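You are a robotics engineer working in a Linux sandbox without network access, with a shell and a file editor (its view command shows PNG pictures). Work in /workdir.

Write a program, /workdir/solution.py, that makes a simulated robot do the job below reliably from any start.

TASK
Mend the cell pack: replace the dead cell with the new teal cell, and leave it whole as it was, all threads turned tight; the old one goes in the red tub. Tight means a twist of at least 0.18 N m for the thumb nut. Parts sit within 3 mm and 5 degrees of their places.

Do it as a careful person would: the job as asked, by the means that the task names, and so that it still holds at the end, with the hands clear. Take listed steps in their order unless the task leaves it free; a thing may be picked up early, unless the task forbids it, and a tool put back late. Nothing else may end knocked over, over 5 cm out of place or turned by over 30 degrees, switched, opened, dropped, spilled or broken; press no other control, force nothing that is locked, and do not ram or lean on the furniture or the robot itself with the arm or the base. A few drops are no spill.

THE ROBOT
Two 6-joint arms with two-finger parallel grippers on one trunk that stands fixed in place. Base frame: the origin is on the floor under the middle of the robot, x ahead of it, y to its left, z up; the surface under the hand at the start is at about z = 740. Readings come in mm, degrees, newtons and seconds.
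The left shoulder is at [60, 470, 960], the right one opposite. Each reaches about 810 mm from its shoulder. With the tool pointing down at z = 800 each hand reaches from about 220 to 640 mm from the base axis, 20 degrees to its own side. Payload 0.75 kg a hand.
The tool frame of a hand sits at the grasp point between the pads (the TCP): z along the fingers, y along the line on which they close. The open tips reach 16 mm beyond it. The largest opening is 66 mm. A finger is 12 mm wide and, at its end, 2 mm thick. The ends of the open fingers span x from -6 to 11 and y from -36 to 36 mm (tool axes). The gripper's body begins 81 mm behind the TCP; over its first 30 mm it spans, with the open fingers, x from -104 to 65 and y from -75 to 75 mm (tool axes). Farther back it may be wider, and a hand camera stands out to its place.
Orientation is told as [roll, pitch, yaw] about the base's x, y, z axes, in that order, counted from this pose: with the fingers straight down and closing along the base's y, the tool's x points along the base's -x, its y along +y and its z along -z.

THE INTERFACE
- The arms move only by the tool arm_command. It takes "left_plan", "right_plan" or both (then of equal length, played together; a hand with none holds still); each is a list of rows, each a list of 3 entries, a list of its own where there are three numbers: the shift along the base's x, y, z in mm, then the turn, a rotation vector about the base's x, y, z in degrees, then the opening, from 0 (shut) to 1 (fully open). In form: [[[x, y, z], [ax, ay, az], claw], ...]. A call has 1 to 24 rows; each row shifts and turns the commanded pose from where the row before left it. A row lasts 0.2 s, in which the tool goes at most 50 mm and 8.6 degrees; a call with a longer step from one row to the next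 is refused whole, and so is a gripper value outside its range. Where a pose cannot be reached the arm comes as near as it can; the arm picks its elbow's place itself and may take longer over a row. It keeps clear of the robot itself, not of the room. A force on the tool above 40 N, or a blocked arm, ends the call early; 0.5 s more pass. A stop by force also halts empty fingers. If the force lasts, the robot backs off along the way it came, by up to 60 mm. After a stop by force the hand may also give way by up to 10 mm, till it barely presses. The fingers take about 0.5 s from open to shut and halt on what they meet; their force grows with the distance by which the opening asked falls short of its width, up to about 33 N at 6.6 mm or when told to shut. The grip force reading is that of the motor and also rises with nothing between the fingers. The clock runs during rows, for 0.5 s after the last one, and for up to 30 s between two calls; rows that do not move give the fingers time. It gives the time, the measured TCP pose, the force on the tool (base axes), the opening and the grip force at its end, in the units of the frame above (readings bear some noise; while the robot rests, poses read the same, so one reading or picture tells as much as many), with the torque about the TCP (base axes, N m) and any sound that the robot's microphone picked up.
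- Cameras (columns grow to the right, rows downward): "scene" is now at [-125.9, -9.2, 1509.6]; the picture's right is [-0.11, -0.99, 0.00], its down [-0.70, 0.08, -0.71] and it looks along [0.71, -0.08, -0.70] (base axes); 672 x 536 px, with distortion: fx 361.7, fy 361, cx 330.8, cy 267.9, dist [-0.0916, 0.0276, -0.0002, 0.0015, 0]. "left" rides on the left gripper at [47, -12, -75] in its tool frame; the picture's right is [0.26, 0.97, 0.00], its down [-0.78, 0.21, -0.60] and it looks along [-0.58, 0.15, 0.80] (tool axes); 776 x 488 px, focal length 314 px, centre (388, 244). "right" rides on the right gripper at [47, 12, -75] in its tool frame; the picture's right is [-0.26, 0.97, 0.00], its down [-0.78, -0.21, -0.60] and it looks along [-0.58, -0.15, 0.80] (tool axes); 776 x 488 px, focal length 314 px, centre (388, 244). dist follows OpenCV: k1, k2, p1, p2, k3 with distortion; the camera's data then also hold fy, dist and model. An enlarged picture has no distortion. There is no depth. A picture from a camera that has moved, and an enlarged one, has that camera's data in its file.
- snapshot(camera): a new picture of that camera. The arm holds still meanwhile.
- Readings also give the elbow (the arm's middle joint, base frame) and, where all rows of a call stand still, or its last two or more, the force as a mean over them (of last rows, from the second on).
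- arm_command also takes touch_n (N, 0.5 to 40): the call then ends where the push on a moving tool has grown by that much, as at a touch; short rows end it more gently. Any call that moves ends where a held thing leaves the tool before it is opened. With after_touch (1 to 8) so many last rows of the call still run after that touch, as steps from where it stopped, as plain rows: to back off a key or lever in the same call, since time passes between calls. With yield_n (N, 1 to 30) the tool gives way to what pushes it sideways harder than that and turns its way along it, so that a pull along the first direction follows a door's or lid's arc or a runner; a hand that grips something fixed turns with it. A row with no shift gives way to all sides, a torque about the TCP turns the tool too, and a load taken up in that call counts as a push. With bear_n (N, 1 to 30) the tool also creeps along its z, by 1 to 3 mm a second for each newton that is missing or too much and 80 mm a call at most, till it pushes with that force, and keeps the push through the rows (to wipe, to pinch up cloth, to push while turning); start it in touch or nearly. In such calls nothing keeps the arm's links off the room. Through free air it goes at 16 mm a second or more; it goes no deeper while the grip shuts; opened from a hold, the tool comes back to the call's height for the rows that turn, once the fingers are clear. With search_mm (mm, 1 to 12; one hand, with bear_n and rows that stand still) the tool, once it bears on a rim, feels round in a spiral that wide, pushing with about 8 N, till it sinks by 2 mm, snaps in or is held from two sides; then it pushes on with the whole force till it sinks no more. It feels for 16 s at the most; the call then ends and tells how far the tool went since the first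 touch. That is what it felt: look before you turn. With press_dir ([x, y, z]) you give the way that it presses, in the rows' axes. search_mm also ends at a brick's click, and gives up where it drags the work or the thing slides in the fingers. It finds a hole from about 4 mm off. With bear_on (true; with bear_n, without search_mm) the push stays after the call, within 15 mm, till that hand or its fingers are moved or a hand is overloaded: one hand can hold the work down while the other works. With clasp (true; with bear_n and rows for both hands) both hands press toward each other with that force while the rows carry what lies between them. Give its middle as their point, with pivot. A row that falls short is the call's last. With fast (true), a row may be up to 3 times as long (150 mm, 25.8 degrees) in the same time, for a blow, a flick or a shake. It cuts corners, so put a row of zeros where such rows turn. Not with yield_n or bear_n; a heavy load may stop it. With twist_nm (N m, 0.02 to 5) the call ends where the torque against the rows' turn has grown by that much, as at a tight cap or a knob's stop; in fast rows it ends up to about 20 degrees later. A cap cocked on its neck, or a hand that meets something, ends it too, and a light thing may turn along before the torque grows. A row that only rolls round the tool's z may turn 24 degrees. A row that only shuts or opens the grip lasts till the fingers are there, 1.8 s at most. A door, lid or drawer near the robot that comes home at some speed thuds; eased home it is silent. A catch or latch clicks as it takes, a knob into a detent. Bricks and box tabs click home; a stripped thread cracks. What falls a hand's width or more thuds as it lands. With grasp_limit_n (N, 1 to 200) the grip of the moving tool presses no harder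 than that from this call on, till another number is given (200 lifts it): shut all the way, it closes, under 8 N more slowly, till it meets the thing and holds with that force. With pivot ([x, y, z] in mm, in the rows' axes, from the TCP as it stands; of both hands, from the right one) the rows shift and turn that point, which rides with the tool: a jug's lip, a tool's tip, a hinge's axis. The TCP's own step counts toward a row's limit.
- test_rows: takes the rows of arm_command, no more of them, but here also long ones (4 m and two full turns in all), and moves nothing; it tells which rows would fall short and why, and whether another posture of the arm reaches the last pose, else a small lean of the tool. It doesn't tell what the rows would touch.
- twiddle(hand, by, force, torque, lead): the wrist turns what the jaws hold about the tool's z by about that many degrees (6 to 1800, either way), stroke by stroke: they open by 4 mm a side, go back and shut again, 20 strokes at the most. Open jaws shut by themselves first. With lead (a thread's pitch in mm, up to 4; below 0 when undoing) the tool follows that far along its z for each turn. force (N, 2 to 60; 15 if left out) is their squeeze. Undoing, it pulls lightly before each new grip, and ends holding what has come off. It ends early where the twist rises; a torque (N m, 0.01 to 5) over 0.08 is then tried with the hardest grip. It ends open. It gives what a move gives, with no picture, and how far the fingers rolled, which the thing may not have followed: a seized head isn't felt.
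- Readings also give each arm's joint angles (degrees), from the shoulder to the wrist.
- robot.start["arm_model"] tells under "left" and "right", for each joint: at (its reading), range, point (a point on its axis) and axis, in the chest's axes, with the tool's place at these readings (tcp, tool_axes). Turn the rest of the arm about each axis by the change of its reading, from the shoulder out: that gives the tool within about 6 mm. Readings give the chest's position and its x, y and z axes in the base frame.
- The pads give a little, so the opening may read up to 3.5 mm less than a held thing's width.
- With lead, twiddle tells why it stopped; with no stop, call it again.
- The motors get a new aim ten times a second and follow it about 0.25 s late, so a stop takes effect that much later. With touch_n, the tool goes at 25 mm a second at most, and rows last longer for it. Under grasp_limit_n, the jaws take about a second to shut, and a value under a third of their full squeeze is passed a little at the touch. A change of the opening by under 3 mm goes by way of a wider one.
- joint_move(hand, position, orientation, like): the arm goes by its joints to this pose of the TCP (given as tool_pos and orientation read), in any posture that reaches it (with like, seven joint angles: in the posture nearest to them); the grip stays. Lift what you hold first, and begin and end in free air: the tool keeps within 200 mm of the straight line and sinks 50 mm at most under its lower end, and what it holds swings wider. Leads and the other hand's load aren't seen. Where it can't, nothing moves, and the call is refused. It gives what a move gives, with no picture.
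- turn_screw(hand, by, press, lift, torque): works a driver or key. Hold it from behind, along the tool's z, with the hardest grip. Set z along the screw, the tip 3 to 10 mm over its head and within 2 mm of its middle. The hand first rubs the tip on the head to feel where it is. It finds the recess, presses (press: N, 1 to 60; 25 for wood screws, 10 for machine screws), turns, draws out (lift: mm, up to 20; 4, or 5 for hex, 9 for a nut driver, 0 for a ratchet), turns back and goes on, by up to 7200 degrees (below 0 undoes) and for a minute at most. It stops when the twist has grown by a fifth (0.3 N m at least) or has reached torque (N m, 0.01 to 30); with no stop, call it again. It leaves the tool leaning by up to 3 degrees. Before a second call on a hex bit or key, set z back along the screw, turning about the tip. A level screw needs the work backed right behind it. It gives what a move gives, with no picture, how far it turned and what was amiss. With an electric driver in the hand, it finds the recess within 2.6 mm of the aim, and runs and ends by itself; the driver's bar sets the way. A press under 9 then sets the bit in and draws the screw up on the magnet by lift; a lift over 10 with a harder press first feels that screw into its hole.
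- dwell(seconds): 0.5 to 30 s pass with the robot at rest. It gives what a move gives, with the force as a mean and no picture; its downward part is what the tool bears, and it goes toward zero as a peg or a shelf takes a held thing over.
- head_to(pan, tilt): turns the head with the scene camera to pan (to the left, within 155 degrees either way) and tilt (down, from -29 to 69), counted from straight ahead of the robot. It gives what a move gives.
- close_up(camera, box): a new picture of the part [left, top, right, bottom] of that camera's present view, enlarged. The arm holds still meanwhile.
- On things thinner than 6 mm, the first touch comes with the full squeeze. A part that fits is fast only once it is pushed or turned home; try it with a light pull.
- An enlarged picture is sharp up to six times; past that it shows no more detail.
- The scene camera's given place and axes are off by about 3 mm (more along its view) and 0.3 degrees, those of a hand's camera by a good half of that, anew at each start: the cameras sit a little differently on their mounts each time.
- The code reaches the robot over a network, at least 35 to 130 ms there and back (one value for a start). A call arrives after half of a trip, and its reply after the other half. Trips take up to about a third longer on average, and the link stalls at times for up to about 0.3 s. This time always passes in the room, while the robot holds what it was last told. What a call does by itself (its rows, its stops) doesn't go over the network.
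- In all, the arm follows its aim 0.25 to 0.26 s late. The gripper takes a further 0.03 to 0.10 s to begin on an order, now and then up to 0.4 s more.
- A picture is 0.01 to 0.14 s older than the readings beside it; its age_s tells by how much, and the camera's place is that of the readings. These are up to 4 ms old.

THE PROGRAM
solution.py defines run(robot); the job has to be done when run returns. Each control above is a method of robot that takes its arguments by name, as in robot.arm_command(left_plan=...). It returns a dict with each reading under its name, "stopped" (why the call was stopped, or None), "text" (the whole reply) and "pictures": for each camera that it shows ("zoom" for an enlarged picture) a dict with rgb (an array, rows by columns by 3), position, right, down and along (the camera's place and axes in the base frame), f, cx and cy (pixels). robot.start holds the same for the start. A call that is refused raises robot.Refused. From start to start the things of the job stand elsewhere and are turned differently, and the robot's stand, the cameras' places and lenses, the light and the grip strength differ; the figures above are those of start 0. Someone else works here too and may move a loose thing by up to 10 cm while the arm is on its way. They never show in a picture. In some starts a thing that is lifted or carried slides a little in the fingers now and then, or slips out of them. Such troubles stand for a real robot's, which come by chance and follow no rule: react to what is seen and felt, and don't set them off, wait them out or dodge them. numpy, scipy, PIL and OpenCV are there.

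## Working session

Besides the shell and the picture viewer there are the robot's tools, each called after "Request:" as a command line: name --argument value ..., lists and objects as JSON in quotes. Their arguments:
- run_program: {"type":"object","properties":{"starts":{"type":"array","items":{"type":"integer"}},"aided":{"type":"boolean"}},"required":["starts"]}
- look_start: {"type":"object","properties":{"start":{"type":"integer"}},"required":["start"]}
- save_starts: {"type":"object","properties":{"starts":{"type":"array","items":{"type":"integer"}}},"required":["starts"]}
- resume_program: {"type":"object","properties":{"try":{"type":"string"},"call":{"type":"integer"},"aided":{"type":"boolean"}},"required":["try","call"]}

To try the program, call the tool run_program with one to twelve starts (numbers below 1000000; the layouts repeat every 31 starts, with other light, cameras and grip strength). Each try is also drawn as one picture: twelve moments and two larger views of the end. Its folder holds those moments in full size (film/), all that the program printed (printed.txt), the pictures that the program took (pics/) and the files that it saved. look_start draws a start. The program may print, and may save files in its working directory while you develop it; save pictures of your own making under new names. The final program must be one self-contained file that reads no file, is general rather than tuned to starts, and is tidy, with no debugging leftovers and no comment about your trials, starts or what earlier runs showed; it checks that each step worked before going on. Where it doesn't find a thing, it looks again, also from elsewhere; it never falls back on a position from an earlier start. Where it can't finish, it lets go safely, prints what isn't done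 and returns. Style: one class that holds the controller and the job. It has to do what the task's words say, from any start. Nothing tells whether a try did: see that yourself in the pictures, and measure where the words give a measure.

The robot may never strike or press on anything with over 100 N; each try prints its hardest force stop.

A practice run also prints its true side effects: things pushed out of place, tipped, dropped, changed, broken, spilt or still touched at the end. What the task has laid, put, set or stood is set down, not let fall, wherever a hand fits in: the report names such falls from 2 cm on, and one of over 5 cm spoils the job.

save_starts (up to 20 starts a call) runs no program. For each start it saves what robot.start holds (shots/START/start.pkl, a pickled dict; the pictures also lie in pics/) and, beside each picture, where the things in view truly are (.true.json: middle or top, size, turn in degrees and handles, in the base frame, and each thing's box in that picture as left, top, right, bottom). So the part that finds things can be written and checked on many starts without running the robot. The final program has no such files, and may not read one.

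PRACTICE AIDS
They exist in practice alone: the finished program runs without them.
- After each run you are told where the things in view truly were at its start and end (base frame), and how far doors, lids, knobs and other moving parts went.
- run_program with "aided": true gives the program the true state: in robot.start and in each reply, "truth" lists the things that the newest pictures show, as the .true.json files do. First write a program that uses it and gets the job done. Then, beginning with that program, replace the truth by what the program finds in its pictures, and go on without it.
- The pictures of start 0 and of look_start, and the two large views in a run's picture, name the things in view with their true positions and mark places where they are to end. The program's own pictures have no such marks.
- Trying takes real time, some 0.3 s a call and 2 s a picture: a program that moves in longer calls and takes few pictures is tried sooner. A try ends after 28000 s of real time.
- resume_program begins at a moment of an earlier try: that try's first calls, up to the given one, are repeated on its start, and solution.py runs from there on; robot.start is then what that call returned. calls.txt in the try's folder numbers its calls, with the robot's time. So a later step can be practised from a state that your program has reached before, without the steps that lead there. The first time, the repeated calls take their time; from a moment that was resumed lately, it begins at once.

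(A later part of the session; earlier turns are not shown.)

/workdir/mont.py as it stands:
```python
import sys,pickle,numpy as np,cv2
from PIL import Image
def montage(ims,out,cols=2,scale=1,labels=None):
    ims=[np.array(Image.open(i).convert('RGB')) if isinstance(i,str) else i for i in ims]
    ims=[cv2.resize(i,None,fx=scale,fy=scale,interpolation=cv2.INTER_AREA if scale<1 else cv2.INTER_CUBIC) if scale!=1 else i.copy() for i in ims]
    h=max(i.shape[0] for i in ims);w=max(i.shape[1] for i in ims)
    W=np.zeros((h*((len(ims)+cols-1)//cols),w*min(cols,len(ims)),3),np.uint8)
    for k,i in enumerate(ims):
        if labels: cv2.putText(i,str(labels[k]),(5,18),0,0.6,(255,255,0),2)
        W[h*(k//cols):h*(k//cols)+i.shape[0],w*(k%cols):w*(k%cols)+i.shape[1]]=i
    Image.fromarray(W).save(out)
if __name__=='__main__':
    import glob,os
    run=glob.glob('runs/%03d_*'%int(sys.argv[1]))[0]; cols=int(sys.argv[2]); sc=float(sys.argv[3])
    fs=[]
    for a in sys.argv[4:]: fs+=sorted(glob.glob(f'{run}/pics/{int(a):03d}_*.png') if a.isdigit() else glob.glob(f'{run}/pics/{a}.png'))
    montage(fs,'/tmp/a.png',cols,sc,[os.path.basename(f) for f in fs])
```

```bash
cd /workdir && cat src/f_plan.py src/g_handle.py
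```

```text
    # ------------------------------------------------------------ planning

    def reach(self, points, hand=None):
        """How far points lie from a shoulder, seen from above."""
        return norm(points[..., :2] - self.arms[hand or self.main].shoulder[:2], axis=-1)

    def posture(self, hand, tool):
        """Roughly the joint angles for a pose, with the elbow up, and how far the wrist is from the shoulder."""
        wrist = apply(tool, (0, 0, -WRIST)) - self.arms[hand].shoulder
        rise = np.degrees(np.arcsin(wrist[2] / norm(wrist)))
        bend = np.degrees(np.arccos(min(norm(wrist) / 606, 0.99)))
        forearm = (yawed(heading(wrist)) @ pose(turn=(0, bend - rise, 0)))[:3, :3]
        (across_x, across_y, ahead), (_, _, aside), (_, _, up) = forearm.T @ tool[:3, :3]
        hand_joints = np.degrees([np.arctan2(-aside, -up), np.arccos(ahead), np.arctan2(-across_y, -across_x)])
        angles = np.r_[-heading(wrist), 79 - rise - bend, 11 + 2 * bend, hand_joints]
        angles[[0, 3, 5]] *= self.arms[hand].sense
        return angles, norm(wrist)

    def obstacles(self, *ignored):
        """The points of the known things on the table, but for these and what is on them."""
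        points = [apply(self.where(name), cloud(thing.solids)) for name, thing in self.things.items()
                  if name not in ignored and thing.on not in ignored + HANDS]
        return cKDTree(np.concatenate(points + [np.zeros((1, 3))]))

    def strain(self, hand, name, place, hold, obstacles, short=2.5):
        """How awkward it is to grip or release a thing at a place and to rise from there; inf if it can't be.

        The table may stop the fingertips so far short of their goal.
        """
        tool, cost = place @ hold, 0
        for stop in (tool, aloft(tool, apply(inv(hold), KINDS[name].points[::7]))):
            angles, stretch = self.posture(hand, stop)
            if stretch > STRETCH or not 11 < angles[4] < 115 or abs(angles[3]) > 100 or abs(angles[5]) > 162:
                return np.inf
            if angles[1] > 60 and self.solve(hand, raised(stop, -6), angles) is None:
                return np.inf
            cost += excess(angles[1], 60, 7) + excess(-angles[4], -22, 8)
            cost += excess(stretch, 545, 40) + excess(-angles[4], -40, 25) + (angles[3] / 60) ** 2
        fingers = apply(tool, np.concatenate(on_fingers(FINGER, KINDS[name].girth + 22)))
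        palm = apply(tool, PALM)
        if fingers[:, 2].min() < TABLE - short or palm[:, 2].min() < TABLE + 22:
            return np.inf
        points = np.r_[fingers, palm]
        known, vague = (tree.query(points, distance_upper_bound=25)[0] for tree in (obstacles, self.clutter))
        cost += (angles[5] / 160) ** 2 + excess(-known.min(), -25, 10) + excess(-vague.min(), -25, 20)
        return cost if known[points[:, 2] > TABLE + 20].min() > 4 else np.inf

    def best_grip(self, hand, name, holds, then=None):
        """The easiest of these ways to grip a thing, with its cost; `then` is its next place, on the pack."""
        obstacles, later = self.obstacles(name, self.things[name].on or name), self.obstacles(name, "pack")
        here = self.where(name)
        here = raised(here, max(TABLE - apply(here, KINDS[name].points)[:, 2].min(), 0))
        options = [(0 if then is None else self.strain(hand, name, then, hold, later), hold) for hold in holds]
        return cheapest(options, lambda hold: self.strain(hand, name, here, hold, obstacles))

    def room(self, name):
        """A function that tells how far points are from all but the table that is free for this thing."""
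        free = self.ground.reshape(MAP_SHAPE) & (morph(self.unseen.reshape(MAP_SHAPE), cv2.MORPH_OPEN, 2) == 0)
        free = np.pad(free[1:-1, 1:-1], 1)

        def squares(points):
            index = np.clip(((points - MAP[0])[..., :2] / MAP_STEP).round(), 0, np.array(MAP_SHAPE) - 1)
            return index[..., 0].astype(int), index[..., 1].astype(int)

        kept = [apply(place, KINDS[other].points) for other, place in self.reserved.items() if other != name]
        free[squares(np.concatenate(kept + [self.obstacles(name).data]))] = False
        distance = MAP_STEP * cv2.distanceTransform(free.astype(np.uint8), cv2.DIST_L2, 5)
        return lambda points: distance[squares(points)]

    def best_spot(self, hand, name, hold):
        """The best free place on the table for a thing that is held so, with its cost."""
        room, obstacles, options = self.room(name), self.obstacles(name), []
        grid = np.mgrid[200:800:15, -800:800:15, TABLE:TABLE + 1].reshape(3, -1).T
        grid = grid[(room(grid) > 20) & (self.reach(grid) > 300)]
        costs = (excess(np.abs(self.reach(grid) - 440), 50, 40) + 10 * (self.reach(grid) > HANDY + 25)
                 + norm(grid - self.where("pack")[:3, 3], axis=1) / 400)
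        for yaw in range(0, 360, 15):
            margins = room(grid[:, None] + apply(yawed(yaw), cloud(KINDS[name].solids, 12))).min(1)
            options += [(cost + excess(-margin, -40, 15), (yaw, point))
                        for cost, margin, point in zip(costs, margins, grid) if margin > 12]

        def extra(option):
            place = yawed(*option)
            tips = apply(place @ hold, np.array(on_fingers(np.array([0, 5, TIP]), KINDS[name].girth + 22)))
            if room(tips).min() <= 4:
                return np.inf
            facing = yawed(heading(option[1] - self.arms[self.main].shoulder), option[1]) if name in ROUND else place
            fetching = min(self.strain(self.main, name, facing, grip, obstacles) for grip in grips(name, step=180))
            return self.strain(hand, name, place, hold, obstacles, 8) + fetching

        cost, option = cheapest(options, extra)
        return cost, option and yawed(*option)

    def best_in_tub(self, hand, name):
        """The pose, in the tub's frame, in which the held cell touches the floor and lies flattest."""
        tub, hold, options = self.where("tub"), inv(self.where(name)) @ self.where(hand), []
        bearing = heading(tub[:3, 3] - self.arms[hand].shoulder)
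        for turn, lean in itertools.product(range(-40, 41, 10), range(0, 76, 3)):
            lying = inv(tub) @ tool_at((0, 0, 0), bearing + turn, lean) @ inv(hold)
            along = yawed(heading(lying[:3, 2]))[:3, 0]
            lying[:2, 3] = -30 * along[:2]
            lying = raised(lying, 4 - apply(lying, KINDS[name].points)[:, 2].min())
            fall = apply(lying, (0, 0, 32.5))[2] - 13
            for x, y in itertools.product(range(-24, 25, 8), repeat=2):
                margin = ((58, 48) - np.abs((x, y)) - 35 * np.abs(along[:2]) - 9 * np.abs(along[1::-1])).min()
                if margin > 3:
                    options.append((excess(fall, 8, 6) + excess(-margin, -12, 7), pose((x, y, 0)) @ lying))
        obstacles = self.obstacles(name)
        return cheapest(options, lambda place: self.strain(hand, name, tub @ place, hold, obstacles))[1]

    def best_for_pack(self):
        """The nearest place for the pack at which both nuts are handy, with free table all the way there."""
        here, room, options = self.where("pack"), self.room("pack"), []
        plate = cloud([block("plate", 116, 40, 0, 0)], 12)
        shifts = np.mgrid[-180:181:10, -180:181:10, :1].reshape(3, -1).T
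        for turn in range(-40, 41, 10):
            far = self.reach(shifts[:, None] + apply(here @ yawed(turn), [(x, 0, 0) for x in POSTS])).max(1)
            margins = [room(share * shifts[:, None] + apply(here @ yawed(share * turn), plate)).min(1)
                       for share in (0, 0.25, 0.5, 0.75, 1)]
            costs = (excess(far, HANDY - 10, 25) + norm(shifts, axis=1) / 80 + abs(turn) / 40
                     + excess(-margins[-1], -25, 15) + 1.5 * (shifts.any(1) | bool(turn)))
            passable = np.min(margins, 0) >= np.minimum(margins[0], 12)
            options += [(cost, (turn, shift)) for cost, shift in zip(costs[passable], shifts[passable])]
        turn, shift = min(options, key=lambda pair: pair[0])[1]
        return pose(shift) @ here @ yawed(turn)

    # ------------------------------------------------------------ handling

    def look_at(self, hand, point, turn=0):
        """A picture of a point from a hand above it, or as near as the hand comes, turned by so much."""
        self.make_way(hand)
        shoulder = self.arms[hand].shoulder
        yaw = heading(point - shoulder) + turn
        spot = apply(yawed(yaw, point), (-55, 0, 0))
        spot = shoulder + (spot - shoulder) * min(1, HANDY / self.reach(spot, hand))
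        short = norm((point - spot)[:2]) - 55
        self.travel(hand, tool_at((*spot[:2], CEILING + 35), heading(point - spot), min(short / 8, 25)))
        if not self.held(hand) and self.arms[hand].claw < 1:
            self.grip(hand, SPAN)
        return self.look(hand)

    def bringing(self, hand, place):
        """The tool's pose that brings the held thing to this place."""
        return place @ inv(self.where(self.held(hand))) @ self.where(hand)

    def hover(self, hand, name, hold):
        """Bring the open jaws above a thing, and see that it lies still."""
        if hold is None:
            raise Mishap("the %s cannot be gripped where it is" % name, name)
        self.make_way(hand)
        self.grip(hand, KINDS[name].girth + (19 if "cell" in name and self.things[name].on else 22))
        self.travel(hand, self.where(name) @ hold)
        if self.where(hand)[2, 3] > (self.where(name) @ hold)[2, 3] + 55:
            self.confirm(self.look(hand), self.things[name].on or name)
            self.move(hand, raised(self.where(name) @ hold, 35), 20)
        if all(self.confirm(self.look(hand), name) > 2.5 for _ in range(4)):
            raise Mishap("the %s does not lie still" % name, name)

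    def descend(self, hand, goal):
        way = gap(goal, self.where(hand))
        if norm(way[:2]) > 6:
            self.move(hand, raised(goal, -way[2]), 8)
        if way[2] < -6:
            self.move(hand, raised(goal, 1), 8)
        self.settle(hand, goal, 1.2)

    def seize(self, hand, name, hold):
        """Close the jaws on a thing, with the tool at this pose in its frame."""
        self.hover(hand, name, hold)
        self.descend(hand, self.where(name) @ hold)
        if abs(self.grip(hand, 0) - KINDS[name].girth) > 3.5:
            raise Mishap("the jaws have missed the %s" % name, name)
        if self.things[name].on is None:
            view = self.look(hand)
            if not self.check_grip(view, name):
                raise Mishap("the %s has moved before the jaws shut" % name, name)
            if name == "new cell" and tilt(self.where(name)) > 45:
                self.check_poles(view, name)

    def pick(self, hand, name, hold):
        """Take a thing from the table, or draw it straight up off the pack."""
        self.seize(hand, name, hold)
        guided = self.things[name].on == "pack"
        self.hand_over(name, hand, [1] * 6)
        if guided:
            self.move(hand, raised(self.where(hand), 58 if "cell" in name else 36), 4, free=False)
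        self.rise(hand)
        self.check_grip(self.look(hand), name)

    def fetch(self, name, leans, onward):
        """Pick a loose thing up in the easiest way; onward(hand, hold) gives the cost of what is to follow."""
        def plan(hands):
            options = []
            for hand, lean in itertools.product(hands, leans):
                cost, hold = self.best_grip(hand, name, grips(name, [lean]))
                if hold is not None:
                    options.append((cost + abs(lean) / 40 + 2 * (hand != self.main), (hand, hold)))
            return cheapest(options, lambda option: onward(*option))[1] or (self.main, None)

        self.confirm(self.look_at(self.main, self.where(name)[:3, 3]), name)
        hand, hold = plan(HANDS)
        if hand != self.main:
            self.calibrate(hand)
            hand, hold = plan([hand])
        self.pick(hand, name, hold)
        return hand

    def let_go(self, hand, onto):
        """Open the jaws and draw them up off the thing."""
        self.relax(hand)
        self.hand_over(self.held(hand), onto, [1] * 6)
        self.grip(hand, self.reading[hand + "_opening"] + 17)
        self.move(hand, raised(self.where(hand), 35), 8)

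    def put_down(self, hand, place):
        """Lower the held thing, from above its place, till it rests there, and let go."""
        self.move(hand, raised(self.bringing(hand, place), 25), 20)
        self.check_grip(self.look(hand), self.held(hand))
        goal = self.bringing(hand, place)
        self.move(hand, raised(goal, 8), 6)
        self.settle(hand, raised(goal, 8), 3)
        self.move(hand, raised(goal, -3), 2.5, free=False)
        self.let_go(hand, None)

    def lay_aside(self, hand):
        """Set the held thing down on a free part of the table."""
        name = self.held(hand)
        place = self.best_spot(hand, name, inv(self.where(name)) @ self.where(hand))[1]
        if place is None:
            raise RuntimeError("there is no room for the %s" % name)
        self.travel(hand, self.bringing(hand, place))
        self.put_down(hand, place)
        rest = self.where(name)
        self.note(name, None, yawed(heading(rest[:3, 0]), (*rest[:2, 3], TABLE)), [1, 1, 0.1, 0.1, 0.1, 1])
        self.confirm(self.look(hand), name)

    def rub(self, hand, goal, radius):
        """Lead the tool round the goal in a widening spiral, and back to it."""
        spiral = [pose(yawed(50 * i)[:3, 0] * radius * (i + 8) / 28) @ goal for i in range(21)]
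        path = [self.solve(hand, stop) for stop in spiral + [goal]]
        self.follow(hand, [angles for angles in path if angles is not None], free=False)

    def dip(self, hand, goal, beyond, half_length):
        """Pass downward through the goal by the shoulder alone, so that no other joint slips astray."""
        def shouldered(angles, drop):
            return angles + np.eye(6)[1] * drop / -way[2]

        angles = self.line(hand, goal, 25)[-1]
        way = np.radians(np.cross(self.true_tool(hand, angles)[1][3:, 1],
                                  apply(goal, (0, 0, beyond)) - self.arms[hand].shoulder))
        weights = np.diag([1, 1, 0.22, 0.3, 0.3, np.radians(half_length)])
        weights[:2, 2] = -way[:2] / way[2]
        self.settle(hand, self.true_tool(hand, shouldered(angles, -4))[0], 0.55, beyond, weights)
        angles = self.arms[hand].angles
        drop = self.where(hand)[2, 3] - goal[2, 3] + 7
        self.follow(hand, np.linspace(angles, shouldered(angles, drop), 8)[1:], free=False)

    def seat(self, hand, place, entry):
        """Fit the held part to its place on the pack; so far above that place it meets its guide."""
        def goal(height):
            return self.bringing(hand, self.where("pack") @ raised(place, height))

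        def height():
            return self.off_place(name)[2]

        name = self.held(hand)
        half_length = KINDS[name].points[:, 0].max()
        # From right above, a long part would hide the pack from the hand's camera.
        self.travel(hand, goal(entry) @ pose((0, -45 * (half_length > 50), 0)))
        self.confirm(self.look(hand), "pack")
        self.travel(hand, goal(entry))
        for _ in range(6):
            self.move(hand, goal(entry + 6), 10)
            view = self.look(hand)
            self.check_grip(view, name)
            self.see(view, "pack")
            self.dip(hand, goal(entry), self.load(hand)[:, 2].max(), half_length)
            if height() > entry - 3.5:
                self.rub(hand, goal(entry - 4), 5)
            if height() < entry - 3.5:
                break
        else:
            raise Mishap("the %s does not find its seat" % name)
        if name not in NUTS:
            self.move(hand, goal(-4), 3, free=False)
            if height() > 2:
                self.rub(hand, goal(-6), 3)
        self.let_go(hand, "pack")
        self.note(name, "pack", raised(place, max(height(), 0)), [0.6, 0.6, 1.5, 0.6, 0.6, 0.6])
        self.confirm(self.look(hand), name)
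        if not self.is_seated(name):
            raise Mishap("the %s has not gone home" % name)

    def is_seated(self, name):
        return self.things[name].on == "pack" and norm(self.off_place(name)[:3]) < (8.5 if name in NUTS else 2.5)

    def stroke(self, hand, name, height, way, **options):
        """Swing the open jaws back, shut them on a nut so far above its place and turn it by nearly a turn.

        Way 1 undoes the nut and -1 does it up. Gives whether the stroke ran to its end.
        """
        arm = self.arms[hand]
        self.roll(hand, 40, -164 * way, 16)
        over = self.places[name][:3, 3] + (0, 0, 21 + height)
        goal = self.where("pack") @ tool_at(over, heading(-(inv(self.where("pack")) @ self.where(hand))[:3, 0]))
        if norm(gap(goal, self.where(hand)) * (1, 1, 0.7, 0.6, 0.6, 0)) > 2.4:
            self.descend(hand, goal)
            self.relax(hand)
        else:
            self.command(hand, [arm.aim + 0.6 * (self.line(hand, goal, 25)[-1] - arm.angles)])
        done = self.roll(hand, 0, 164 * way, 24, **options)
        if abs(self.reading[hand + "_opening"] - KINDS[name].girth) > 3.5:
            raise Mishap("the jaws have missed the %s" % name)
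        return done

    def relax(self, hand):
        """Take the lead against friction out of the aims: rolling would shake the arm toward it."""
        arm = self.arms[hand]
        self.command(hand, [arm.angles + self.trailing(hand, arm.angles)[0]])
```

```bash
cd /workdir && cat src/h_job.py src/x_dev.py; cat exp.py; echo ------; cat exp_drop.py; echo -----; cat br lg fv ed.py
```

```text
    # ------------------------------------------------------------ the job's steps

    def survey(self):
        """Find the things of the job and map the table."""
        self.note("pack", None, pose(), [1] * 6)
        self.note("good cells", "pack", pose((0, 0, 13)), [0.01] * 6, row_shape(SOCKETS))
        for name, place in self.places.items():
            self.note(name, "pack", place, [0.01] * 6)
        for name in ("pack", "tub", "new cell"):
            self.find(name)
        self.map_table()
        self.main = min(HANDS, key=lambda hand: self.reach(self.where("pack")[:3, 3], hand))

    def inspect_pack(self):
        """Look at the pack from several sides, which calibrates the arm, and pick out the dead cell."""
        evidence = [[] for _ in SOCKETS]
        for x, turn in ((0, 0), (50, 80), (0, 20), (-50, -80)):
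            view = self.look_at(self.main, apply(self.where("pack"), (x, 0, 80)), turn)
            self.see_fingers(view)
            if not self.see(view, "pack"):
                self.confirm(view, "pack")
            self.map_hidden(view)
            evidence = [old + new for old, new in zip(evidence, self.tealness(view))]
        scores = [np.median(values) if len(values) > 8 else np.inf for values in evidence]
        dead = SOCKETS[int(np.argmin(scores))]
        if min(scores) > np.median(scores) - 0.25:
            raise Mishap("no cell looks dead")
        self.places["dead cell"] = self.places["new cell"] = pose((dead, 0, 13))
        self.note("dead cell", "pack", self.places["dead cell"], [0.01] * 6)
        self.things["good cells"].solids = row_shape(x for x in SOCKETS if x != dead)

    def shift_pack(self, place):
        """Slide the whole pack, held by its cover, to this place."""
        hand = self.main
        for _ in range(4):
            if norm(gap(place, self.where("pack"))) < 18:
                return
            others = self.obstacles("pack")
            hold = min(grips("pack"), key=lambda grip: sum(
                self.strain(hand, "pack", stop, grip, others) for stop in (self.where("pack"), place)))
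            self.seize(hand, "pack", hold)
            hold = inv(self.where("pack")) @ self.where(hand)
            self.move(hand, raised(place @ hold, 3), 5, free=False)
            self.relax(hand)
            rest = self.where(hand) @ inv(hold)
            self.note("pack", None, yawed(heading(rest[:3, 0]), (*rest[:2, 3], TABLE)), [3, 3, 0.01, 0.01, 0.01, 2])
            self.grip(hand, 52)
            self.rise(hand)
            self.confirm(self.look(hand), "pack")
        raise Mishap("the pack does not slide to its place")

    def bring_pack_near(self):
        self.home = self.where("pack") if self.home is None else self.home
        self.reserved = {}
        self.shift_pack(self.best_for_pack())
        for name in ("cover", "board"):
            place = self.best_spot(self.main, name, grips(name)[0])[1]
            self.reserved.update({} if place is None else {name: place})

    def make_handy(self, name):
        """Have a loose part upright on the table, where the main hand can take it from straight above."""
        for _ in range(4):
            if self.things[name].on in HANDS:
                self.lay_aside(self.things[name].on)
            if tilt(self.where(name)) < 20 and self.best_grip(self.main, name, grips(name))[0] < 10:
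                return
            self.fetch(name, range(0, 64, 3), lambda hand, hold: self.best_spot(hand, name, hold)[0])
        raise Mishap("the %s is still hard to get at" % name)

    def calibrate(self, hand):
        for name, turn in (("tub", 0), ("tub", 60), ("pack", 0)):
            view = self.look_at(hand, self.where(name)[:3, 3], turn)
            self.see_fingers(view)
            if not sum(self.see(view, other) for other in ("tub", "pack")):
                raise Mishap("the %s is not where it was" % name, name)

    def unscrew(self, name):
        """Undo a nut and lift it off its stud, watching that the pack stays behind."""
        def stud():
            return apply(self.where("pack"), self.places[name][:3, 3])

        hand = self.main
        height = self.reach_for_nut(name)
        for count in range(max(round((THREAD + 0.9 - height) / STROKE), 2)):
            self.stroke(hand, name, min(height + STROKE * count, THREAD - 1), 1)
        self.confirm(self.zoom(stud(), 400), "pack")
        low, before = self.where(hand), stud()
        self.move(hand, raised(low, 10), 2.5, free=False)
        self.loosen("pack", [2, 2, 0, 0, 0, 1])
        stays = self.see(self.zoom(stud(), 400), "pack") and norm(stud() - before) < 1.5
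        if not stays or self.where(hand)[2, 3] < low[2, 3] + 4:
            self.move(hand, raised(low, -3), 2.5, free=False)
            raise Mishap("the %s is still on its thread" % name)
        self.note(name, hand, inv(grips(name)[0]), [1] * 6)
        self.rise(hand)
        self.roll(hand, 0, 0, 12)
        self.check_grip(self.look(hand), name)

    def reach_for_nut(self, name):
        """Bring the open jaws above a nut on its stud; gives how far it is above its place."""
        if self.reach(self.where(name)[:3, 3]) > HANDY + 35:
            self.shift_pack(self.best_for_pack())
        self.loosen(name, [0.3, 0.3, 2, 0, 0, 0])
        self.hover(self.main, name, self.best_grip(self.main, name, grips(name))[1])
        self.relax(self.main)
        return self.off_place(name)[2]

    def take_off(self, name):
        """Take a part off the pack and lay it on the table."""
        if self.things[name].on == "pack" and name in NUTS:
            self.unscrew(name)
        elif self.things[name].on == "pack":
            self.pick(self.main, name, self.best_grip(self.main, name, grips(name))[1])
        if self.held(self.main):
            self.lay_aside(self.main)

    def discard_cell(self):
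        """Draw the dead cell out and lay it in the tub."""
        name = "dead cell"
        if name not in self.things:
            return
        if self.things[name].on == "pack":
            self.pick(self.main, name, self.best_grip(self.main, name, grips(name, step=180))[1])
        elif self.things[name].on is None:
            self.fetch(name, (0, 30, 60, 90, -90), lambda *_: 0)
        hand = self.things[name].on
        for _ in range(2):
            self.confirm(self.zoom(self.where("tub")[:3, 3], 330), "tub")
            place = self.best_in_tub(hand, name)
            if place is None:
                raise RuntimeError("the tub is out of reach")
            self.travel(hand, self.bringing(hand, self.where("tub") @ place))
        self.put_down(hand, self.where("tub") @ place)
        self.find(name)
        if name in self.things:
            raise Mishap("the dead cell has missed the tub")

    def put_on(self, name):
        """Fetch a part from the table and fit it to the pack."""
        hand, place = self.main, self.places[name]
        is_round = KINDS[name].step < 180
        if self.is_seated(name):
            return
        if self.things[name].on not in (hand, "pack"):
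            self.make_handy(name)
        if not self.held(hand):
            then = None if is_round else self.where("pack") @ place
            self.pick(hand, name, self.best_grip(hand, name, grips(name), then)[1])
        if is_round:
            hold, others = inv(self.where(name)) @ self.where(hand), self.obstacles("pack")
            yaws = np.array([0, 180]) + 90 * (name in NUTS) - heading(-hold[:3, 0])
            place = min((place @ yawed(yaw) for yaw in yaws),
                        key=lambda turned: self.strain(hand, name, self.where("pack") @ turned, hold, others))
        self.seat(hand, place, (SPACER_TOP if name == "new cell" else STUD_TOP) - place[2, 3])

    def tighten(self, name):
        """Run a nut down till it stiffens; a fresh grip must then soon meet the full twist."""
        hand, arm = self.main, self.arms[self.main]
        for twist in (0.15, TIGHT, TIGHT, TIGHT):
            height = self.reach_for_nut(name)
            strokes = 0
            while self.stroke(hand, name, max(height - STROKE * strokes - 1, 0), -1, twist_nm=twist):
                strokes += 1
                if strokes > 12:
                    raise Mishap("the %s does not take its thread" % name)
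            firm = twist == TIGHT and strokes == 0 and arm.angles[5] * arm.sense > 100
            self.grip(hand, 44)
            self.rise(hand)
            self.note(name, "pack", self.places[name], [0.5, 0.5, 1.5, 0.5, 0.5, 0.5])
            self.confirm(self.look(hand), name)
            if firm and self.off_place(name)[2] < 2:
                return
        raise Mishap("the %s does not get tight" % name)

    def put_pack_back(self):
        self.shift_pack(self.home)

    def persist(self, step, *arguments, mishap=None):
        """Carry out a step, trying again after a mishap."""
        for _ in range(6):
            try:
                if mishap:
                    self.recover(mishap)
                return step(*arguments)
            except Mishap as trouble:
                mishap = trouble
                print("%s; trying again" % mishap)
        raise RuntimeError(str(mishap))

    def recover(self, mishap):
        for hand, arm in self.arms.items():
            if not self.held(hand) and arm.claw == 0:
                self.grip(hand, self.reading[hand + "_opening"] + 17)
            self.rise(hand)
        if mishap.lost:
            self.find(mishap.lost)

    def steps(self):
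        return [("find the things", self.survey),
                ("pick out the dead cell", self.inspect_pack),
                ("bring the pack within reach", self.bring_pack_near),
                ("bring the new cell within reach", self.make_handy, "new cell"),
                *[("take off the " + name, self.take_off, name) for name in NUTS + ("cover", "board")],
                ("put the dead cell in the tub", self.discard_cell),
                *[("fit the " + name, self.put_on, name) for name in ("new cell", "board", "cover")],
                *[(verb + name, step, name) for name in NUTS
                  for verb, step in (("fit the ", self.put_on), ("tighten the ", self.tighten))],
                ("put the pack back", self.put_pack_back),
                ("clear the hands", self.clear_hands)]

    def clear_hands(self):
        for hand in filter(self.held, HANDS):
            self.lay_aside(hand)
        self.make_way()

    def give_up(self):
        """Lay down what is held: on free table if that can be done, else gently on what is right below."""
            self.persist(self.clear_hands, mishap=Mishap("the job is broken off"))
        for hand in filter(self.held, HANDS):
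            drop = apply(self.where(hand), self.load(hand))[:, 2].min() - TABLE
            with contextlib.suppress(Mishap):
                self.move(hand, raised(self.where(hand), -drop), 4, free=False, touch_n=8)
            with contextlib.suppress(Mishap):
                self.grip(hand, SPAN)
                self.rise(hand)

    def mend(self):
        """Do the job; if a step fails for good, tell what is left undone."""
        steps = self.steps()
        try:
            while steps:
                self.persist(*steps[0][1:])
                steps.pop(0)
            print("The pack is mended.")
        except Exception as reason:
            print("Stopped: %s. Not done: %s." % (reason, "; ".join(step[0] for step in steps)))
            self.give_up()


def run(robot):
    Mender(robot).mend()

# ======== development hooks
import pickle as _pk, time as _time, os as _os, glob as _glob, traceback as _tb
from PIL import Image as _Im
np.set_printoptions(precision=2, suppress=True, linewidth=200)
class _Count:
    def __init__(s, r, n=0): s._r = r; s.n = n; s.start = r.start; s.Refused = r.Refused; s.truth = None; s.log = []
    def __getattr__(s, k):
        f = getattr(s._r, k)
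        def g(**kw):
            s.n += 1
            if s.n > 1100 or _time.process_time() > 450: raise TimeoutError('dev limit')
            r = f(**kw)
            if r.get('truth'): s.truth = r['truth']
            extra = [l for l in r['text'].split('\n') if not l.startswith(('t:', 'left_', 'right_', 'chest', 'head pan', 'left joints', 'right joints', 'taken', 'stops so far', 'stopped in')) and 'times; it has' not in l]
            if extra or r['stopped']: print('  !', s.n, k, r['stopped'], extra)
            return r
        return g
_fit = fit
_cur = {}
def fit(view, expected, doubt, trace):
    t = _time.process_time(); r = _fit(view, expected, doubt, trace); m = _cur['m']
    if r is None: print('  fit', m.robot.n, view.camera, _cur.get('name'), 'None')
    else: print('  fit', m.robot.n, view.camera, _cur.get('name'), '%.0f %.2f' % (r.merit, r.share), '' if r.doubt is doubt[0] else 'WIDE', own_gap(r.frame, expected).round(1))
    T = r.frame if r else expected; mk = trace(T, 4)
    im = np.clip(view.smooth, 0, 255).astype(np.uint8).copy(); sc = 1
    if len(mk.points):
        p = pixels(view, apply(T, mk.points)); e, ok = find_edges(view, T, mk, 2.5); d = norm(e - p, axis=1)
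        for a, o, dd in zip(p, ok, d): cv2.circle(im, tuple(np.round(a * 16).astype(int)), 12, (0, 255, 0) if o and dd < 1.2 else (255, 0, 255), -1, cv2.LINE_AA, 4)
    _os.makedirs('fits', exist_ok=True); _Im.fromarray(im).save('fits/%04d_%s.jpg' % (m.robot.n, str(_cur.get('name')).replace(' ', '_')), quality=88)
    return r
class Dev(Mender):
    def learn(self, view, name, *a):
        _cur['name'] = name; _cur['m'] = self
        return Mender.learn(self, view, name, *a)
    def dump(self):
        d = {k: v for k, v in self.__dict__.items() if k != 'robot'}
        d['reading'] = {k: v for k, v in d['reading'].items() if k != 'pictures'}
        return d
    def make_view(self, camera, picture):
        _os.makedirs('views', exist_ok=True)
        p = dict(picture); p['rgb'] = cv2.imencode('.png', np.asarray(p['rgb']))[1]
        _pk.dump((camera, p, {k: v for k, v in self.dump().items() if k not in ('head', 'clutter', 'ground')}, self.robot.truth), open('views/%04d.pkl' % self.robot.n, 'wb'))
        return Mender.make_view(self, camera, picture)
    def mark(self, tag):
        print('MARK', tag, self.robot.n, 't', self.reading['t']); _pk.dump(self.dump(), open('state_%d.pkl' % self.robot.n, 'wb'))
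    def command(self, hand, aims, **o):
        r = Mender.command(self, hand, aims, **o); a = self.arms[hand]
        self.robot.log.append((self.robot.n, hand, _cur.get('mode'), len(aims), a.aim.copy(), a.angles.copy(), a.offset.copy()))
        return r
    def settle(self, hand, goal, *a, **k):
        n = self.robot.n; e = gap(goal, self.where(hand)); _cur['mode'] = 'settle'
        r = Mender.settle(self, hand, goal, *a, **k); _cur['mode'] = None
        print('  settle', n, self.robot.n - n, e[:3].round(1), gap(goal, self.where(hand)).round(1)); return r
    def show(self, h, tag=''):
        r = self.reading; T = inv(self.where('pack')) @ self.where(h); a = self.arms[h]
        print(tag, self.robot.n, r['t'], 'in pack', T[:3, 3], 'z', T[:2, 2] * 57.3, 'yaw %.1f' % heading(-T[:3, 0]), 'F', r[h + '_contact_force'], r[h + '_moment'], 'o', r[h + '_opening'], r[h + '_grip_force'], 'lag', self.lag(h))
    def truth(self, *names):
        for t in self.robot.truth or []:
            if t['name'] in names: print('   truth', t['name'], t.get('centre'), t['yaw'], t.get('tilt'), t.get('foot_top_z'))
    def mark_step(self, i, text):
        self.at = i; self.mark('%d %s' % (i, text))
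def _traced(name, fmt):
    f = getattr(Mender, name)
    def g(self, *a, **k):
        t = _time.process_time(); r = f(self, *a, **k)
        s = fmt(self, a, r)
        if s is not None: print(' ', name, self.robot.n, *s, '%.1fs' % (_time.process_time() - t))
        return r
    setattr(Dev, name, g)
def _p(T): return None if T is None else '%s yaw %.0f lean %.0f' % (T[:3, 3].round(), heading(T[:3, 1]) - 90, min(tilt(T), 180 - tilt(T)))
def _inpack(m, h): T = inv(m.where('pack')) @ m.where(h); return T[:3, 3].round(1)
_traced('descend', lambda m, a, r: (a[0], _p(m.where(a[0])), m.arms[a[0]].angles.round()))
_traced('find', lambda m, a, r: (a[0], a[0] in m.things and (m.things[a[0]].on, _p(m.where(a[0])))))
_traced('seize', lambda m, a, r: (m.reading[a[0] + '_opening'], m.reading[a[0] + '_grip_force']))
_traced('best_spot', lambda m, a, r: (a[0], a[1], '%.1f' % r[0], _p(r[1])))
_traced('best_in_tub', lambda m, a, r: (_p(r),))
_traced('best_for_pack', lambda m, a, r: (gap(r, m.where('pack')).round(),))
_traced('dip', lambda m, a, r: (m.off_place(m.held(a[0]))[:5],))
_traced('rub', lambda m, a, r: (m.off_place(m.held(a[0]))[:5],))
_traced('tealness', lambda m, a, r: ['%d:%.2f' % (len(x), np.median(x) if x else 0) for x in r])
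_traced('roll', lambda m, a, r: (_inpack(m, a[0]), 'J6 %.0f' % m.arms[a[0]].angles[5], 'Mz', m.reading[a[0] + '_moment'][2], 'o', m.reading[a[0] + '_opening']))
0 and _traced('move', lambda m, a, r: (m.reading[a[0] + '_contact_force'], gap(a[1], m.where(a[0])).round(1)) if abs(m.reading[a[0] + '_opening'] - 33) < 2 and not m.held(a[0]) else None)
def job(m, first=0, last=99):
    for i, (text, *step) in enumerate(m.steps()):
        if first <= i < last: m.mark_step(i, text); m.persist(*step)
def run(robot):
    import sys; out=sys.stdout; sys.stdout=open('log.txt','w',buffering=1)
    if RESUME:
        m = Dev.__new__(Dev); m.__dict__.update(_pk.load(open(_glob.glob('/workdir/runs/%s/state_%d.pkl' % RESUME)[0], 'rb'))); m.robot = _Count(robot, RESUME[1])
    else:
        m = Dev(_Count(robot))
    try: experiment(m)
    except Exception as e: _tb.print_exc(file=sys.stdout); print('EXC',repr(e),file=out)
    m.mark('end'); _pk.dump(m.robot.log, open('moves.pkl', 'wb')); print('cpu', _time.process_time())
    sys.stdout.close(); sys.stdout=out
RESUME=None
def experiment(m):
    job(m,0,3); job(m,4,8)
    h=m.main; name='board'; rng=np.random.default_rng(0); low=None
    for k in range(30):
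        F=(200,10)[k%2]
        try:
            if low is None or k%10==0:
                m.grip(h,50,grasp_limit_n=F)
                m.seize(h,name,m.best_grip(h,name,grips(name))[1]); low=m.where(h); place=m.where(name)
            else:
                m.grip(h,0,grasp_limit_n=F)
            m.hand_over(name,h,[1]*6)
            m.rise(h); m.grip(h,0)
            m.check_grip(m.look(h),name); T=inv(m.where(name))@m.where(h)
            print('HOLD',k,F,T[:3,3],57.3*T[:2,2],m.reading[h+'_opening'],m.reading[h+'_grip_force'])
            g=m.bringing(h,place); m.follow(h,m.line(h,raised(g,10),25)); m.move(h,raised(g,-2),3,free=False)
            m.note(name,None,place,[1]*6); m.grip(h,36)
        except Mishap as e:
            print('HOLD',k,F,e); low=None; m.persist(lambda:0,mishap=e)
------
RESUME=None
def experiment(m):
    rng=np.random.default_rng(int(abs(m.robot.start['left_tool_pos'][0])*10+abs(m.robot.start['right_tool_pos'][1])*1000)+SEED)
    plan={int(s):float(rng.uniform(.15,1.7)) for s in rng.choice(STEPS,NDROP,replace=False)}; print('PLAN',plan,_os.getcwd())
    follow=Dev.follow; st={}
    def f(self,hand,path,free=True,**o):
        name=self.held(hand)
        if name and self.at in plan:
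            st.setdefault(self.at,self.where(hand)[:3,3])
            for i,q in enumerate(path):
                d=self.true_tool(hand,q)[0][:3,3]-st[self.at]; T=self.true_tool(hand,q)[0]
                up=aloft(T,self.load(hand))[2,3]-st[self.at][2]
                if d[2]/max(up,1)+norm(d[:2])/130>plan[self.at]:
                    del plan[self.at]; follow(self,hand,path[:i+1],free,**o)
                    print('  ! DROP',name,'at',self.where(name)[:3,3].round(),'in pack',(inv(self.where('pack'))@self.where(name))[:3,3].round())
                    self.robot.arm_command(**{hand+'_plan':[[[0,0,0],[0,0,0],(self.reading[hand+'_opening']+4)/66]]*5})
                    self.grip(hand,0); print('  ! no drop'); path=path[i:]; break
        return follow(self,hand,path,free,**o)
    Dev.follow=f
    find=Dev.find
    def g(self,name):
        try: return find(self,name)
        finally:
            k={'new cell':'teal cell','board':'charge board','cover':'pack cover'}.get(name,'thumb nut' if name in NUTS else name); P=inv(self.where('pack'))
            tr=[(apply(P,t['centre']).round().tolist(),round(t.get('tilt') or 0)) for t in self.robot.truth or [] if t['name']==k]
            print('  ! FOUND',name,name in self.things and (self.things[name].on,(P@self.where(name))[:3,3].round().tolist(),round(tilt(self.where(name)))),'true',[t for t in tr if k!='teal cell' or abs(t[0][2]-45)>2 or abs(t[0][1])>3])
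    Dev.find=g
    job(m)
-----
#!/bin/bash
# br RUN : brief digest of all starts
for d in /workdir/runs/$(printf %03d $1)_start*; do echo "== ${d##*/}"; awk '/^MARK/{m=$0} /^  !|trying again|Error|Mishap|^cpu/{if(m)print m; m=""; print}' $d/log.txt | grep -v "torque grew" | sed 's/  */ /g' | cut -c1-${W:-150} | awk '/^MARK/{m=$0;next} {if(m)print m; m=""; print}' | head -${N:-14}; done
#!/bin/bash
# lg RUN[_startK] [grep -v patterns]
d=$(ls -d /workdir/runs/$(printf %03d ${1%%_*})_start$([[ $1 == *_* ]] && echo ${1##*_} || echo '*') | head -1)
sed 's/ in pack//; s/  */ /g; s/\[ /[/g; s/ \]/]/g' $d/log.txt | cut -c1-${W:-170}
#!/usr/bin/env python3
# fv RUN cols scale START:CALL[name]...
import sys,glob,re; sys.path.insert(0,'/workdir')
from mont import *
fs=[];L=[]
for a in sys.argv[4:]:
    s,c,n=re.match(r'(\d+):(\d+)(.*)',a).groups(); d='/workdir/runs/%03d_start%s'%(int(sys.argv[1]),s)
    if n=='raw':
        p=pickle.load(open(d+'/views/%04d.pkl'%int(c),'rb'))[1]; fs.append(cv2.imdecode(p['rgb'],1)); L.append(a); continue
    g=sorted(glob.glob(d+'/fits/%04d_*%s*'%(int(c),n)))
    if g: fs.append(g[0]); L.append(a)
    else: print('none',a)
montage(fs,'/tmp/a.png',int(sys.argv[2]),float(sys.argv[3]),L)
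def sub(f,a,b):
    f='/workdir/src/'+f+'.py'; s=open(f).read(); assert s.count(a)==1,(f,a,s.count(a)); open(f,'w').write(s.replace(a,b))
def swap(f,name,new):
    """replace a whole def"""
    import re
    f='/workdir/src/'+f+'.py'; s=open(f).read()
    m=re.search(r'^( *)def %s\(.*?\n(?:(?:\1 .*)?\n)*'%name,s,re.M); assert m,name
    old=m.group(0); tail=old[len(old.rstrip('\n')):]
    open(f,'w').write(s[:m.start()]+(new.strip('\n')+tail if new else '')+s[m.end():])
```

```bash
cd /workdir && cat off.py; echo -----; cat mock.py; echo ----; cat t34.py t35.py
```

```text
import pickle,glob,sys,numpy as np
src=''.join(open(f).read() for f in sorted(glob.glob('/workdir/src/[a-w]_*.py')))
exec(src)
np.set_printoptions(precision=2,suppress=True,linewidth=200,sign=' ',floatmode='fixed')
def rundir(n): return glob.glob('/workdir/runs/%03d_start%s'%(n if isinstance(n,tuple) else (n,'*')))[0]
def load(run,call=None):
    fs=glob.glob(rundir(run)+'/state_%s.pkl'%(call or '*'))
    m=Mender.__new__(Mender); m.__dict__.update(pickle.load(open(max(fs,key=lambda f:int(f.split('_')[-1][:-4])),'rb'))); return m
def loadview(run,call):
    cam,p,d,truth=pickle.load(open(rundir(run)+'/views/%04d.pkl'%call,'rb')); p['rgb']=cv2.imdecode(p['rgb'],1)
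    m=Mender.__new__(Mender); m.__dict__.update(d); v=m.make_view(cam,p); v.rgb=p['rgb']; m.tr=truth
    return m,v
from mont import montage
def rectify(m,v,frame,z,xr,yr,k=6):
    X,Y=np.meshgrid(np.arange(xr[0],xr[1],1/k),np.arange(yr[1],yr[0],-1/k))
    p=pixels(v,apply(inv(m.eye(v))@frame,np.stack([X,Y,0*X+z],-1)))
    im=cv2.remap(v.rgb,p.astype(np.float32),None,cv2.INTER_CUBIC)
    for x in range(int(np.ceil(xr[0]/10))*10,int(xr[1]),10):
        u=int((x-xr[0])*k); cv2.line(im,(u,0),(u,8),(255,255,0)); cv2.putText(im,str(x),(u-10,20),0,.35,(255,255,0))
        for y in range(int(np.ceil(yr[0]/10))*10,int(yr[1]),10): cv2.circle(im,(u,int((yr[1]-y)*k)),1,(255,255,0),-1)
    return im
def tune(views,name,shape,p0,free,part=None,iters=4,verbose=True):
    """views: list of (m,v); adjusts shape parameters together with each view's pose"""
    from scipy.optimize import least_squares
    p=dict(p0); part=part or name
    frames=[inv(m.eye(v))@m.where(name) for m,v in views]
    for it in range(iters):
        S=shape(p); dS=[(shape({**p,k:p[k]+1})-S) for k in free]; A=[];b=[]
        for i,(m,v) in enumerate(views):
            m.things[part].solids=S; tr=m.tracer(v,name); mk=tr(frames[i],3); e,ok=find_edges(v,frames[i],mk,(5,4,3,2.5)[min(it,3)])
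            P,N,e=mk.points[ok],mk.normals[ok],e[ok]; miss=((pixels(v,apply(frames[i],P))-e)*N).sum(1); R=pixel_rates(v,frames[i],P,N)
            L=apply(inv(m.where(part))@m.where(name),P); lo,hi=S[:,1:4],S[:,4:7]; sh=(L[:,None]-lo)/np.maximum(hi-lo,1e-6)
            onb=(np.abs(sh)<1e-4)|(np.abs(sh-1)<1e-4); ins=((sh>-1e-4)&(sh<1+1e-4)).all(2); rad=np.abs(norm(sh[...,:2]-.5,axis=2)-.5)<1e-4
            own=ins&np.where(S[:,0]>0,rad,onb.sum(2)>=2); j=own.argmax(1); has=own.any(1); s=sh[np.arange(len(j)),j]
            D=np.stack([((d[j,1:4]*(1-s)+d[j,4:7]*s)*R[:,:3]).sum(1)*has for d in dS],1)
            a=np.zeros((len(P),6*len(views))); a[:,6*i:6*i+6]=R; A.append(np.c_[D,a]); b.append(miss)
            if it==iters-1 and verbose: print('share %.2f'%((np.abs(miss)<1.2).sum()/len(ok)),len(ok),end='; ')
        A=np.vstack(A);b=np.concatenate(b);x=np.zeros(A.shape[1])
        for _ in range(8):
            w=1/(1+((A@x+b)/(1.5 if it<2 else .8))**2)**2; H=A.T@(A*w[:,None])+np.eye(len(x))*.3; x=-np.linalg.solve(H,A.T@(w*b))
        for k,d in zip(free,x): p[k]+=d
        for i in range(len(views)): frames[i]=frames[i]@nudge(x[len(free)+6*i:][:6])
    print({k:(round(p[k],2),round(float(s),2)) for k,s in zip(free,np.sqrt(np.diag(inv(H))))})
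    return p,frames
def overlay(m,v,name,T=None,sc=1):
    T=inv(m.eye(v))@m.where(name) if T is None else T; mk=m.tracer(v,name)(T,4); im=cv2.resize(v.rgb,None,fx=sc,fy=sc,interpolation=cv2.INTER_CUBIC)
    if len(mk.points):
        p=pixels(v,apply(T,mk.points)); e,ok=find_edges(v,T,mk,2.5); d=norm(e-p,axis=1)
        for a,o,dd in zip((p+.5)*sc-.5,ok,d): cv2.circle(im,tuple(np.round(a*16).astype(int)),14,(0,255,0) if o and dd<1.2 else (255,0,255),-1,cv2.LINE_AA,4)
    return im
def drawmap(m,extra=()):
    g=m.ground.reshape(MAP_SHAPE); im=np.stack([g*100+30]*3,-1).astype(np.uint8)
    def ix(p): 
        i=np.clip(((np.atleast_2d(p)[:,:2]-MAP[0,:2])/MAP_STEP).round().astype(int),0,np.array(MAP_SHAPE)-1); return i[:,0],i[:,1]
    for n,t in m.things.items():
        if t.on is None: im[ix(apply(m.where(n),cloud(t.solids)))]=(200,60,60)
    for n,T in extra:
        if T is not None: im[ix(apply(T,KINDS[n].points))]=(60,60,220)
    a=np.radians(np.arange(0,360,.3))
    for r in (300,HANDY): im[ix(m.arms[m.main].shoulder[:2]+r*np.c_[np.cos(a),np.sin(a)])]=(0,160,0)
    return np.ascontiguousarray(im[::-1,::-1][30:,:330])
-----
"""crude stand-in for the robot, for smoke tests: python3 mock.py START [first last]"""
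import sys,os,pickle,json,glob,numpy as np
exec(open('/workdir/solution.py').read())
class Mock:
    class Refused(Exception): pass
    def __init__(s,n):
        s.start=pickle.load(open('/workdir/shots/%d/start.pkl'%n,'rb')); s.w=w=Mender(s); s.t=0; s.n=0; s.hook=lambda s:None
        T=json.load(open(glob.glob('/workdir/shots/%d/pics/*scene*.true.json'%n)[0])); T=T if isinstance(T,list) else T['things']; g=lambda n:[t for t in T if t['name']==n]
        b=g('cell pack base')[0]; c=max(g('teal cell'),key=lambda t:norm(np.array(t['centre'])-b['centre'])); tub=g('reject tub')[0]
        for k,t in (('pack',b),('tub',tub),('new cell',c)): w.note(k,None,yawed(t['yaw'],t['centre'][:2]+[TABLE]),[0]*6)
        w.places['dead cell']=pose((13,0,13))
        for k,p in w.places.items(): w.note(k,'pack',p,[0]*6)
        w.places['new cell']=pose((13,0,13))
        w.note('good','pack',pose((0,0,13)),[0]*6,row_shape(x for x in SOCKETS if x!=13))
        w.note('sign',None,pose((0,0,TABLE)),[0]*6,np.array([(0,780,-300,0,790,700,220,190,190,190),(0,-900,-2000,0,300,2000,.1,70,80,90),(0,380,520,0,600,900,30,90,120,60)]))
        s.cmd={h:raised(tool_at(s.start[h+'_tool_pos'],0),10) for h in HANDS}; s.open={h:66. for h in HANDS}; s.turns={k:0. for k in NUTS}; s.grip={h:None for h in HANDS}
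        s.head=Mender.camera_pose(s.start['pictures']['scene'])
    def reply(s,stopped=None,**pics):
        s.n+=1; s.hook(s); r=dict(s.start,t=s.t,stopped=stopped,text='t:',pictures=pics)
        for h,a in s.w.arms.items():
            T=s.w.where(h); r[h+'_tool_pos']=T[:3,3]; r[h+'_orientation']=Rotation.from_matrix((T@pose(turn=(0,180,0)))[:3,:3]).as_euler('xyz',degrees=True)
            r[h+'_joint angles']=np.insert(a.angles,2,0); r[h+'_opening']=s.open[h]; r[h+'_elbow']=apply(yawed(-a.angles[0]*a.sense,a.shoulder)@pose(turn=(0,a.angles[1]+11,0)),(0,0,308)).tolist()
        return r
    def release(s,h):
        w=s.w; k=s.grip[h]; s.grip[h]=None
        if k is None or w.things[k].on!=h: return
        if k in w.places and norm(w.off_place(k)[:2])<3 and w.off_place(k)[2]<12:
            w.note(k,'pack',raised(w.places[k],6*(k in NUTS)),[0]*6); s.turns[k]=6.5
        else:
            T=w.where(k); rest=min(KINDS[k].rests,key=lambda r:abs(tilt(r)-tilt(T))); ax=2 if 45<tilt(rest)<135 else 0
            fall=apply(T,KINDS[k].points)[:,2].min()-TABLE
            if fall>15: print('MOCK fall',k,fall)
            w.note(k,None,yawed(heading(T[:3,ax]),(*T[:2,3],TABLE))@rest,[0]*6)
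    def arm_command(s,twist_nm=None,fast=False,grasp_limit_n=None,**k):
        (key,rows),=k.items(); h=key[:-5]; w=s.w; a=w.arms[h]; assert 1<=len(rows)<=24
        for sh,tu,c in rows:
            assert norm(sh)<=50*(1+2*fast) and norm(tu)<=8.6*(1+2*fast) and 0<=c<=1,(sh,tu,c); json.dumps([sh,tu,c]); s.t+=.2
            if c*66>s.open[h]+.1: s.release(h)
            if not s.grip[h]:
                for k in KINDS:
                    if k in('tub','pack') or not c*66<KINDS[k].girth<s.open[h]: continue
                    p=apply(inv(w.where(h))@w.where(k),KINDS[k].points); p=p[(np.abs(p[:,0]-2)<6)&(p[:,2]<15.9)&(p[:,2]>-20)&(np.abs(p[:,1])<s.open[h]/2)]
                    if len(p) and np.ptp(p[:,1])>KINDS[k].girth-6 and (not s.grip[h] or k!='board'):
                        s.grip[h]='pack' if k=='cover' and any(w.things[n].on=='pack' for n in NUTS) else k; g=KINDS[k].girth
                s.open[h]=g if s.grip[h] else c*66; k=s.grip[h]
                if k and not(k in NUTS and w.things[k].on=='pack'): w.hand_over(k,h,[0]*6)
            T=s.cmd[h]; T[:3,:3]=pose(turn=tu)[:3,:3]@T[:3,:3]; T[:3,3]+=sh
            q=w.solve(h,T)
            if q is None: print('MOCK unreachable'); continue
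            st,sl=w.trailing(h,q); q=q-st; old=a.angles; z0=w.where(h)[2,3]; a.angles=np.clip(old,q-sl,q+sl); k=s.grip[h]
            if k in NUTS and w.things[k].on=='pack':
                s.turns[k]=min(s.turns[k]+(a.angles[5]-old[5])*a.sense/360,6.5); w.note(k,'pack',raised(w.places[k],max(s.turns[k],0)),[0]*6)
                if s.turns[k]<-.02 and twist_nm: s.turns[k]=0; s.cmd[h]=w.chain(h,a.angles+st)[0]@nudge([2,1,1,.3,.3,1.5]); return s.reply('the torque grew')
                if s.turns[k]>6.39 and w.where(h)[2,3]>z0+1 and not fast: w.hand_over(k,h,[0]*6)
        return s.reply()
    def head_to(s,pan,tilt):
        s.head=yawed(pan,s.head[:3,3])@pose(turn=(0,90+tilt,0))@yawed(-90); return s.reply()
    def picture(s,cam,f,W,H):
        w=s.w; v=SimpleNamespace(f=f,centre=np.array([W,H])/2-.5); rays=sight_lines(v,np.indices((H,W)).reshape(2,-1).T[:,::-1])
        col=cast([(inv(cam)@w.where(k),t.solids) for k,t in w.things.items()],rays)[1]; col[~col.any(1)]=110
        for k,c in dict(teal=(42,105,97),brown=(85,58,40),orange=(180,102,48)).items(): col[(col==COLOUR[k]).all(1)]=c
        return dict(rgb=cv2.GaussianBlur(col.reshape(H,W,3),(0,0),.6).astype(np.uint8),position=cam[:3,3],right=cam[:3,0],down=cam[:3,1],along=cam[:3,2],f=f,cx=W/2,cy=H/2)
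    def snapshot(s,camera):
        return s.reply(**{camera:s.picture(s.head,361,672,536) if camera=='scene' else s.picture(s.w.where(camera)@s.w.arms[camera].mount,314,776,488)})
    def close_up(s,camera,box):
        d=np.r_[(np.array(box[:2])+box[2:])/2-(336,268),361]; R=np.eye(4); R[:3,:3]=Rotation.align_vectors([d/norm(d)],[[0,0,1]])[0].as_matrix()
        return s.reply(zoom=s.picture(s.head@R,norm(d)*672/(box[2]-box[0]),672,536))
if __name__=='__main__':
    import shutil; d='/tmp/mock%s'%sys.argv[1]; shutil.rmtree(d,ignore_errors=True); os.makedirs(d); os.chdir(d)
    r=Mock(int(sys.argv[1].split('_')[0]))
    if len(sys.argv)>2: exec(open('/workdir/'+sys.argv[2]).read())
    run(r); w=r.w
    print({k:(t.on,round(norm(w.off_place(k)[:3]),1)) for k,t in w.things.items() if k in w.places},(inv(w.where('tub'))@w.where('dead cell'))[:3,3],r.turns)
----
from off import *
import os
ims=[];L=[]
for r,s in ((35,201),(35,202),(35,107),(35,208),(32,208),(32,201)):
    fs=sorted(os.listdir(rundir((r,s))+'/views'))
    for f in fs[-12:-10]:
        m,v=loadview((r,s),int(f[:4]))
        t=[t for t in m.tr or [] if t['name']=='charge board']
        c=coloured(v,KINDS['board'].patches[0][0]); im=v.rgb.copy(); im[morph(c,cv2.MORPH_GRADIENT,1)>0]=(0,255,0)
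        print(r,s,f,v.camera,t and (t[0]['centre'],t[0].get('tilt')),len(m.guesses(v,'board')))
        if t:
            p=pixels(v,apply(inv(m.eye(v)),t[0]['centre'])).astype(int); im=np.pad(im,((130,130),(130,130),(0,0)))[max(p[1],0):p[1]+260,max(p[0],0):p[0]+260]
            ims.append(im); L.append('%d %s'%(s,f[:4]))
montage(ims,'/tmp/a.png',4,1.5,L)
from off import *
import re
for d in sorted(glob.glob('runs/03[01]_*'))+['runs/032_start206']:
    r=int(d[5:8]); s=int(d.split('start')[1]); txt=open(d+'/log.txt').read(); out=[]
    if 'MARK 9' not in txt: continue
    seg=txt.split('MARK 8')[1].split('MARK')[0]; f=[int(x) for x in re.findall(r'fit (\d+) scene tub',seg)]
    for c in (f[0],f[-1]):
        m,v=loadview((r,s),c)
        inside = coloured(v, KINDS['dead cell'].patches[0][0]) & m.covered(v, ["tub"], 0)
        out.append(sum(len(x) for x in blobs(morph(inside, cv2.MORPH_OPEN, 2))))
    print(s,out,end='; ')
```

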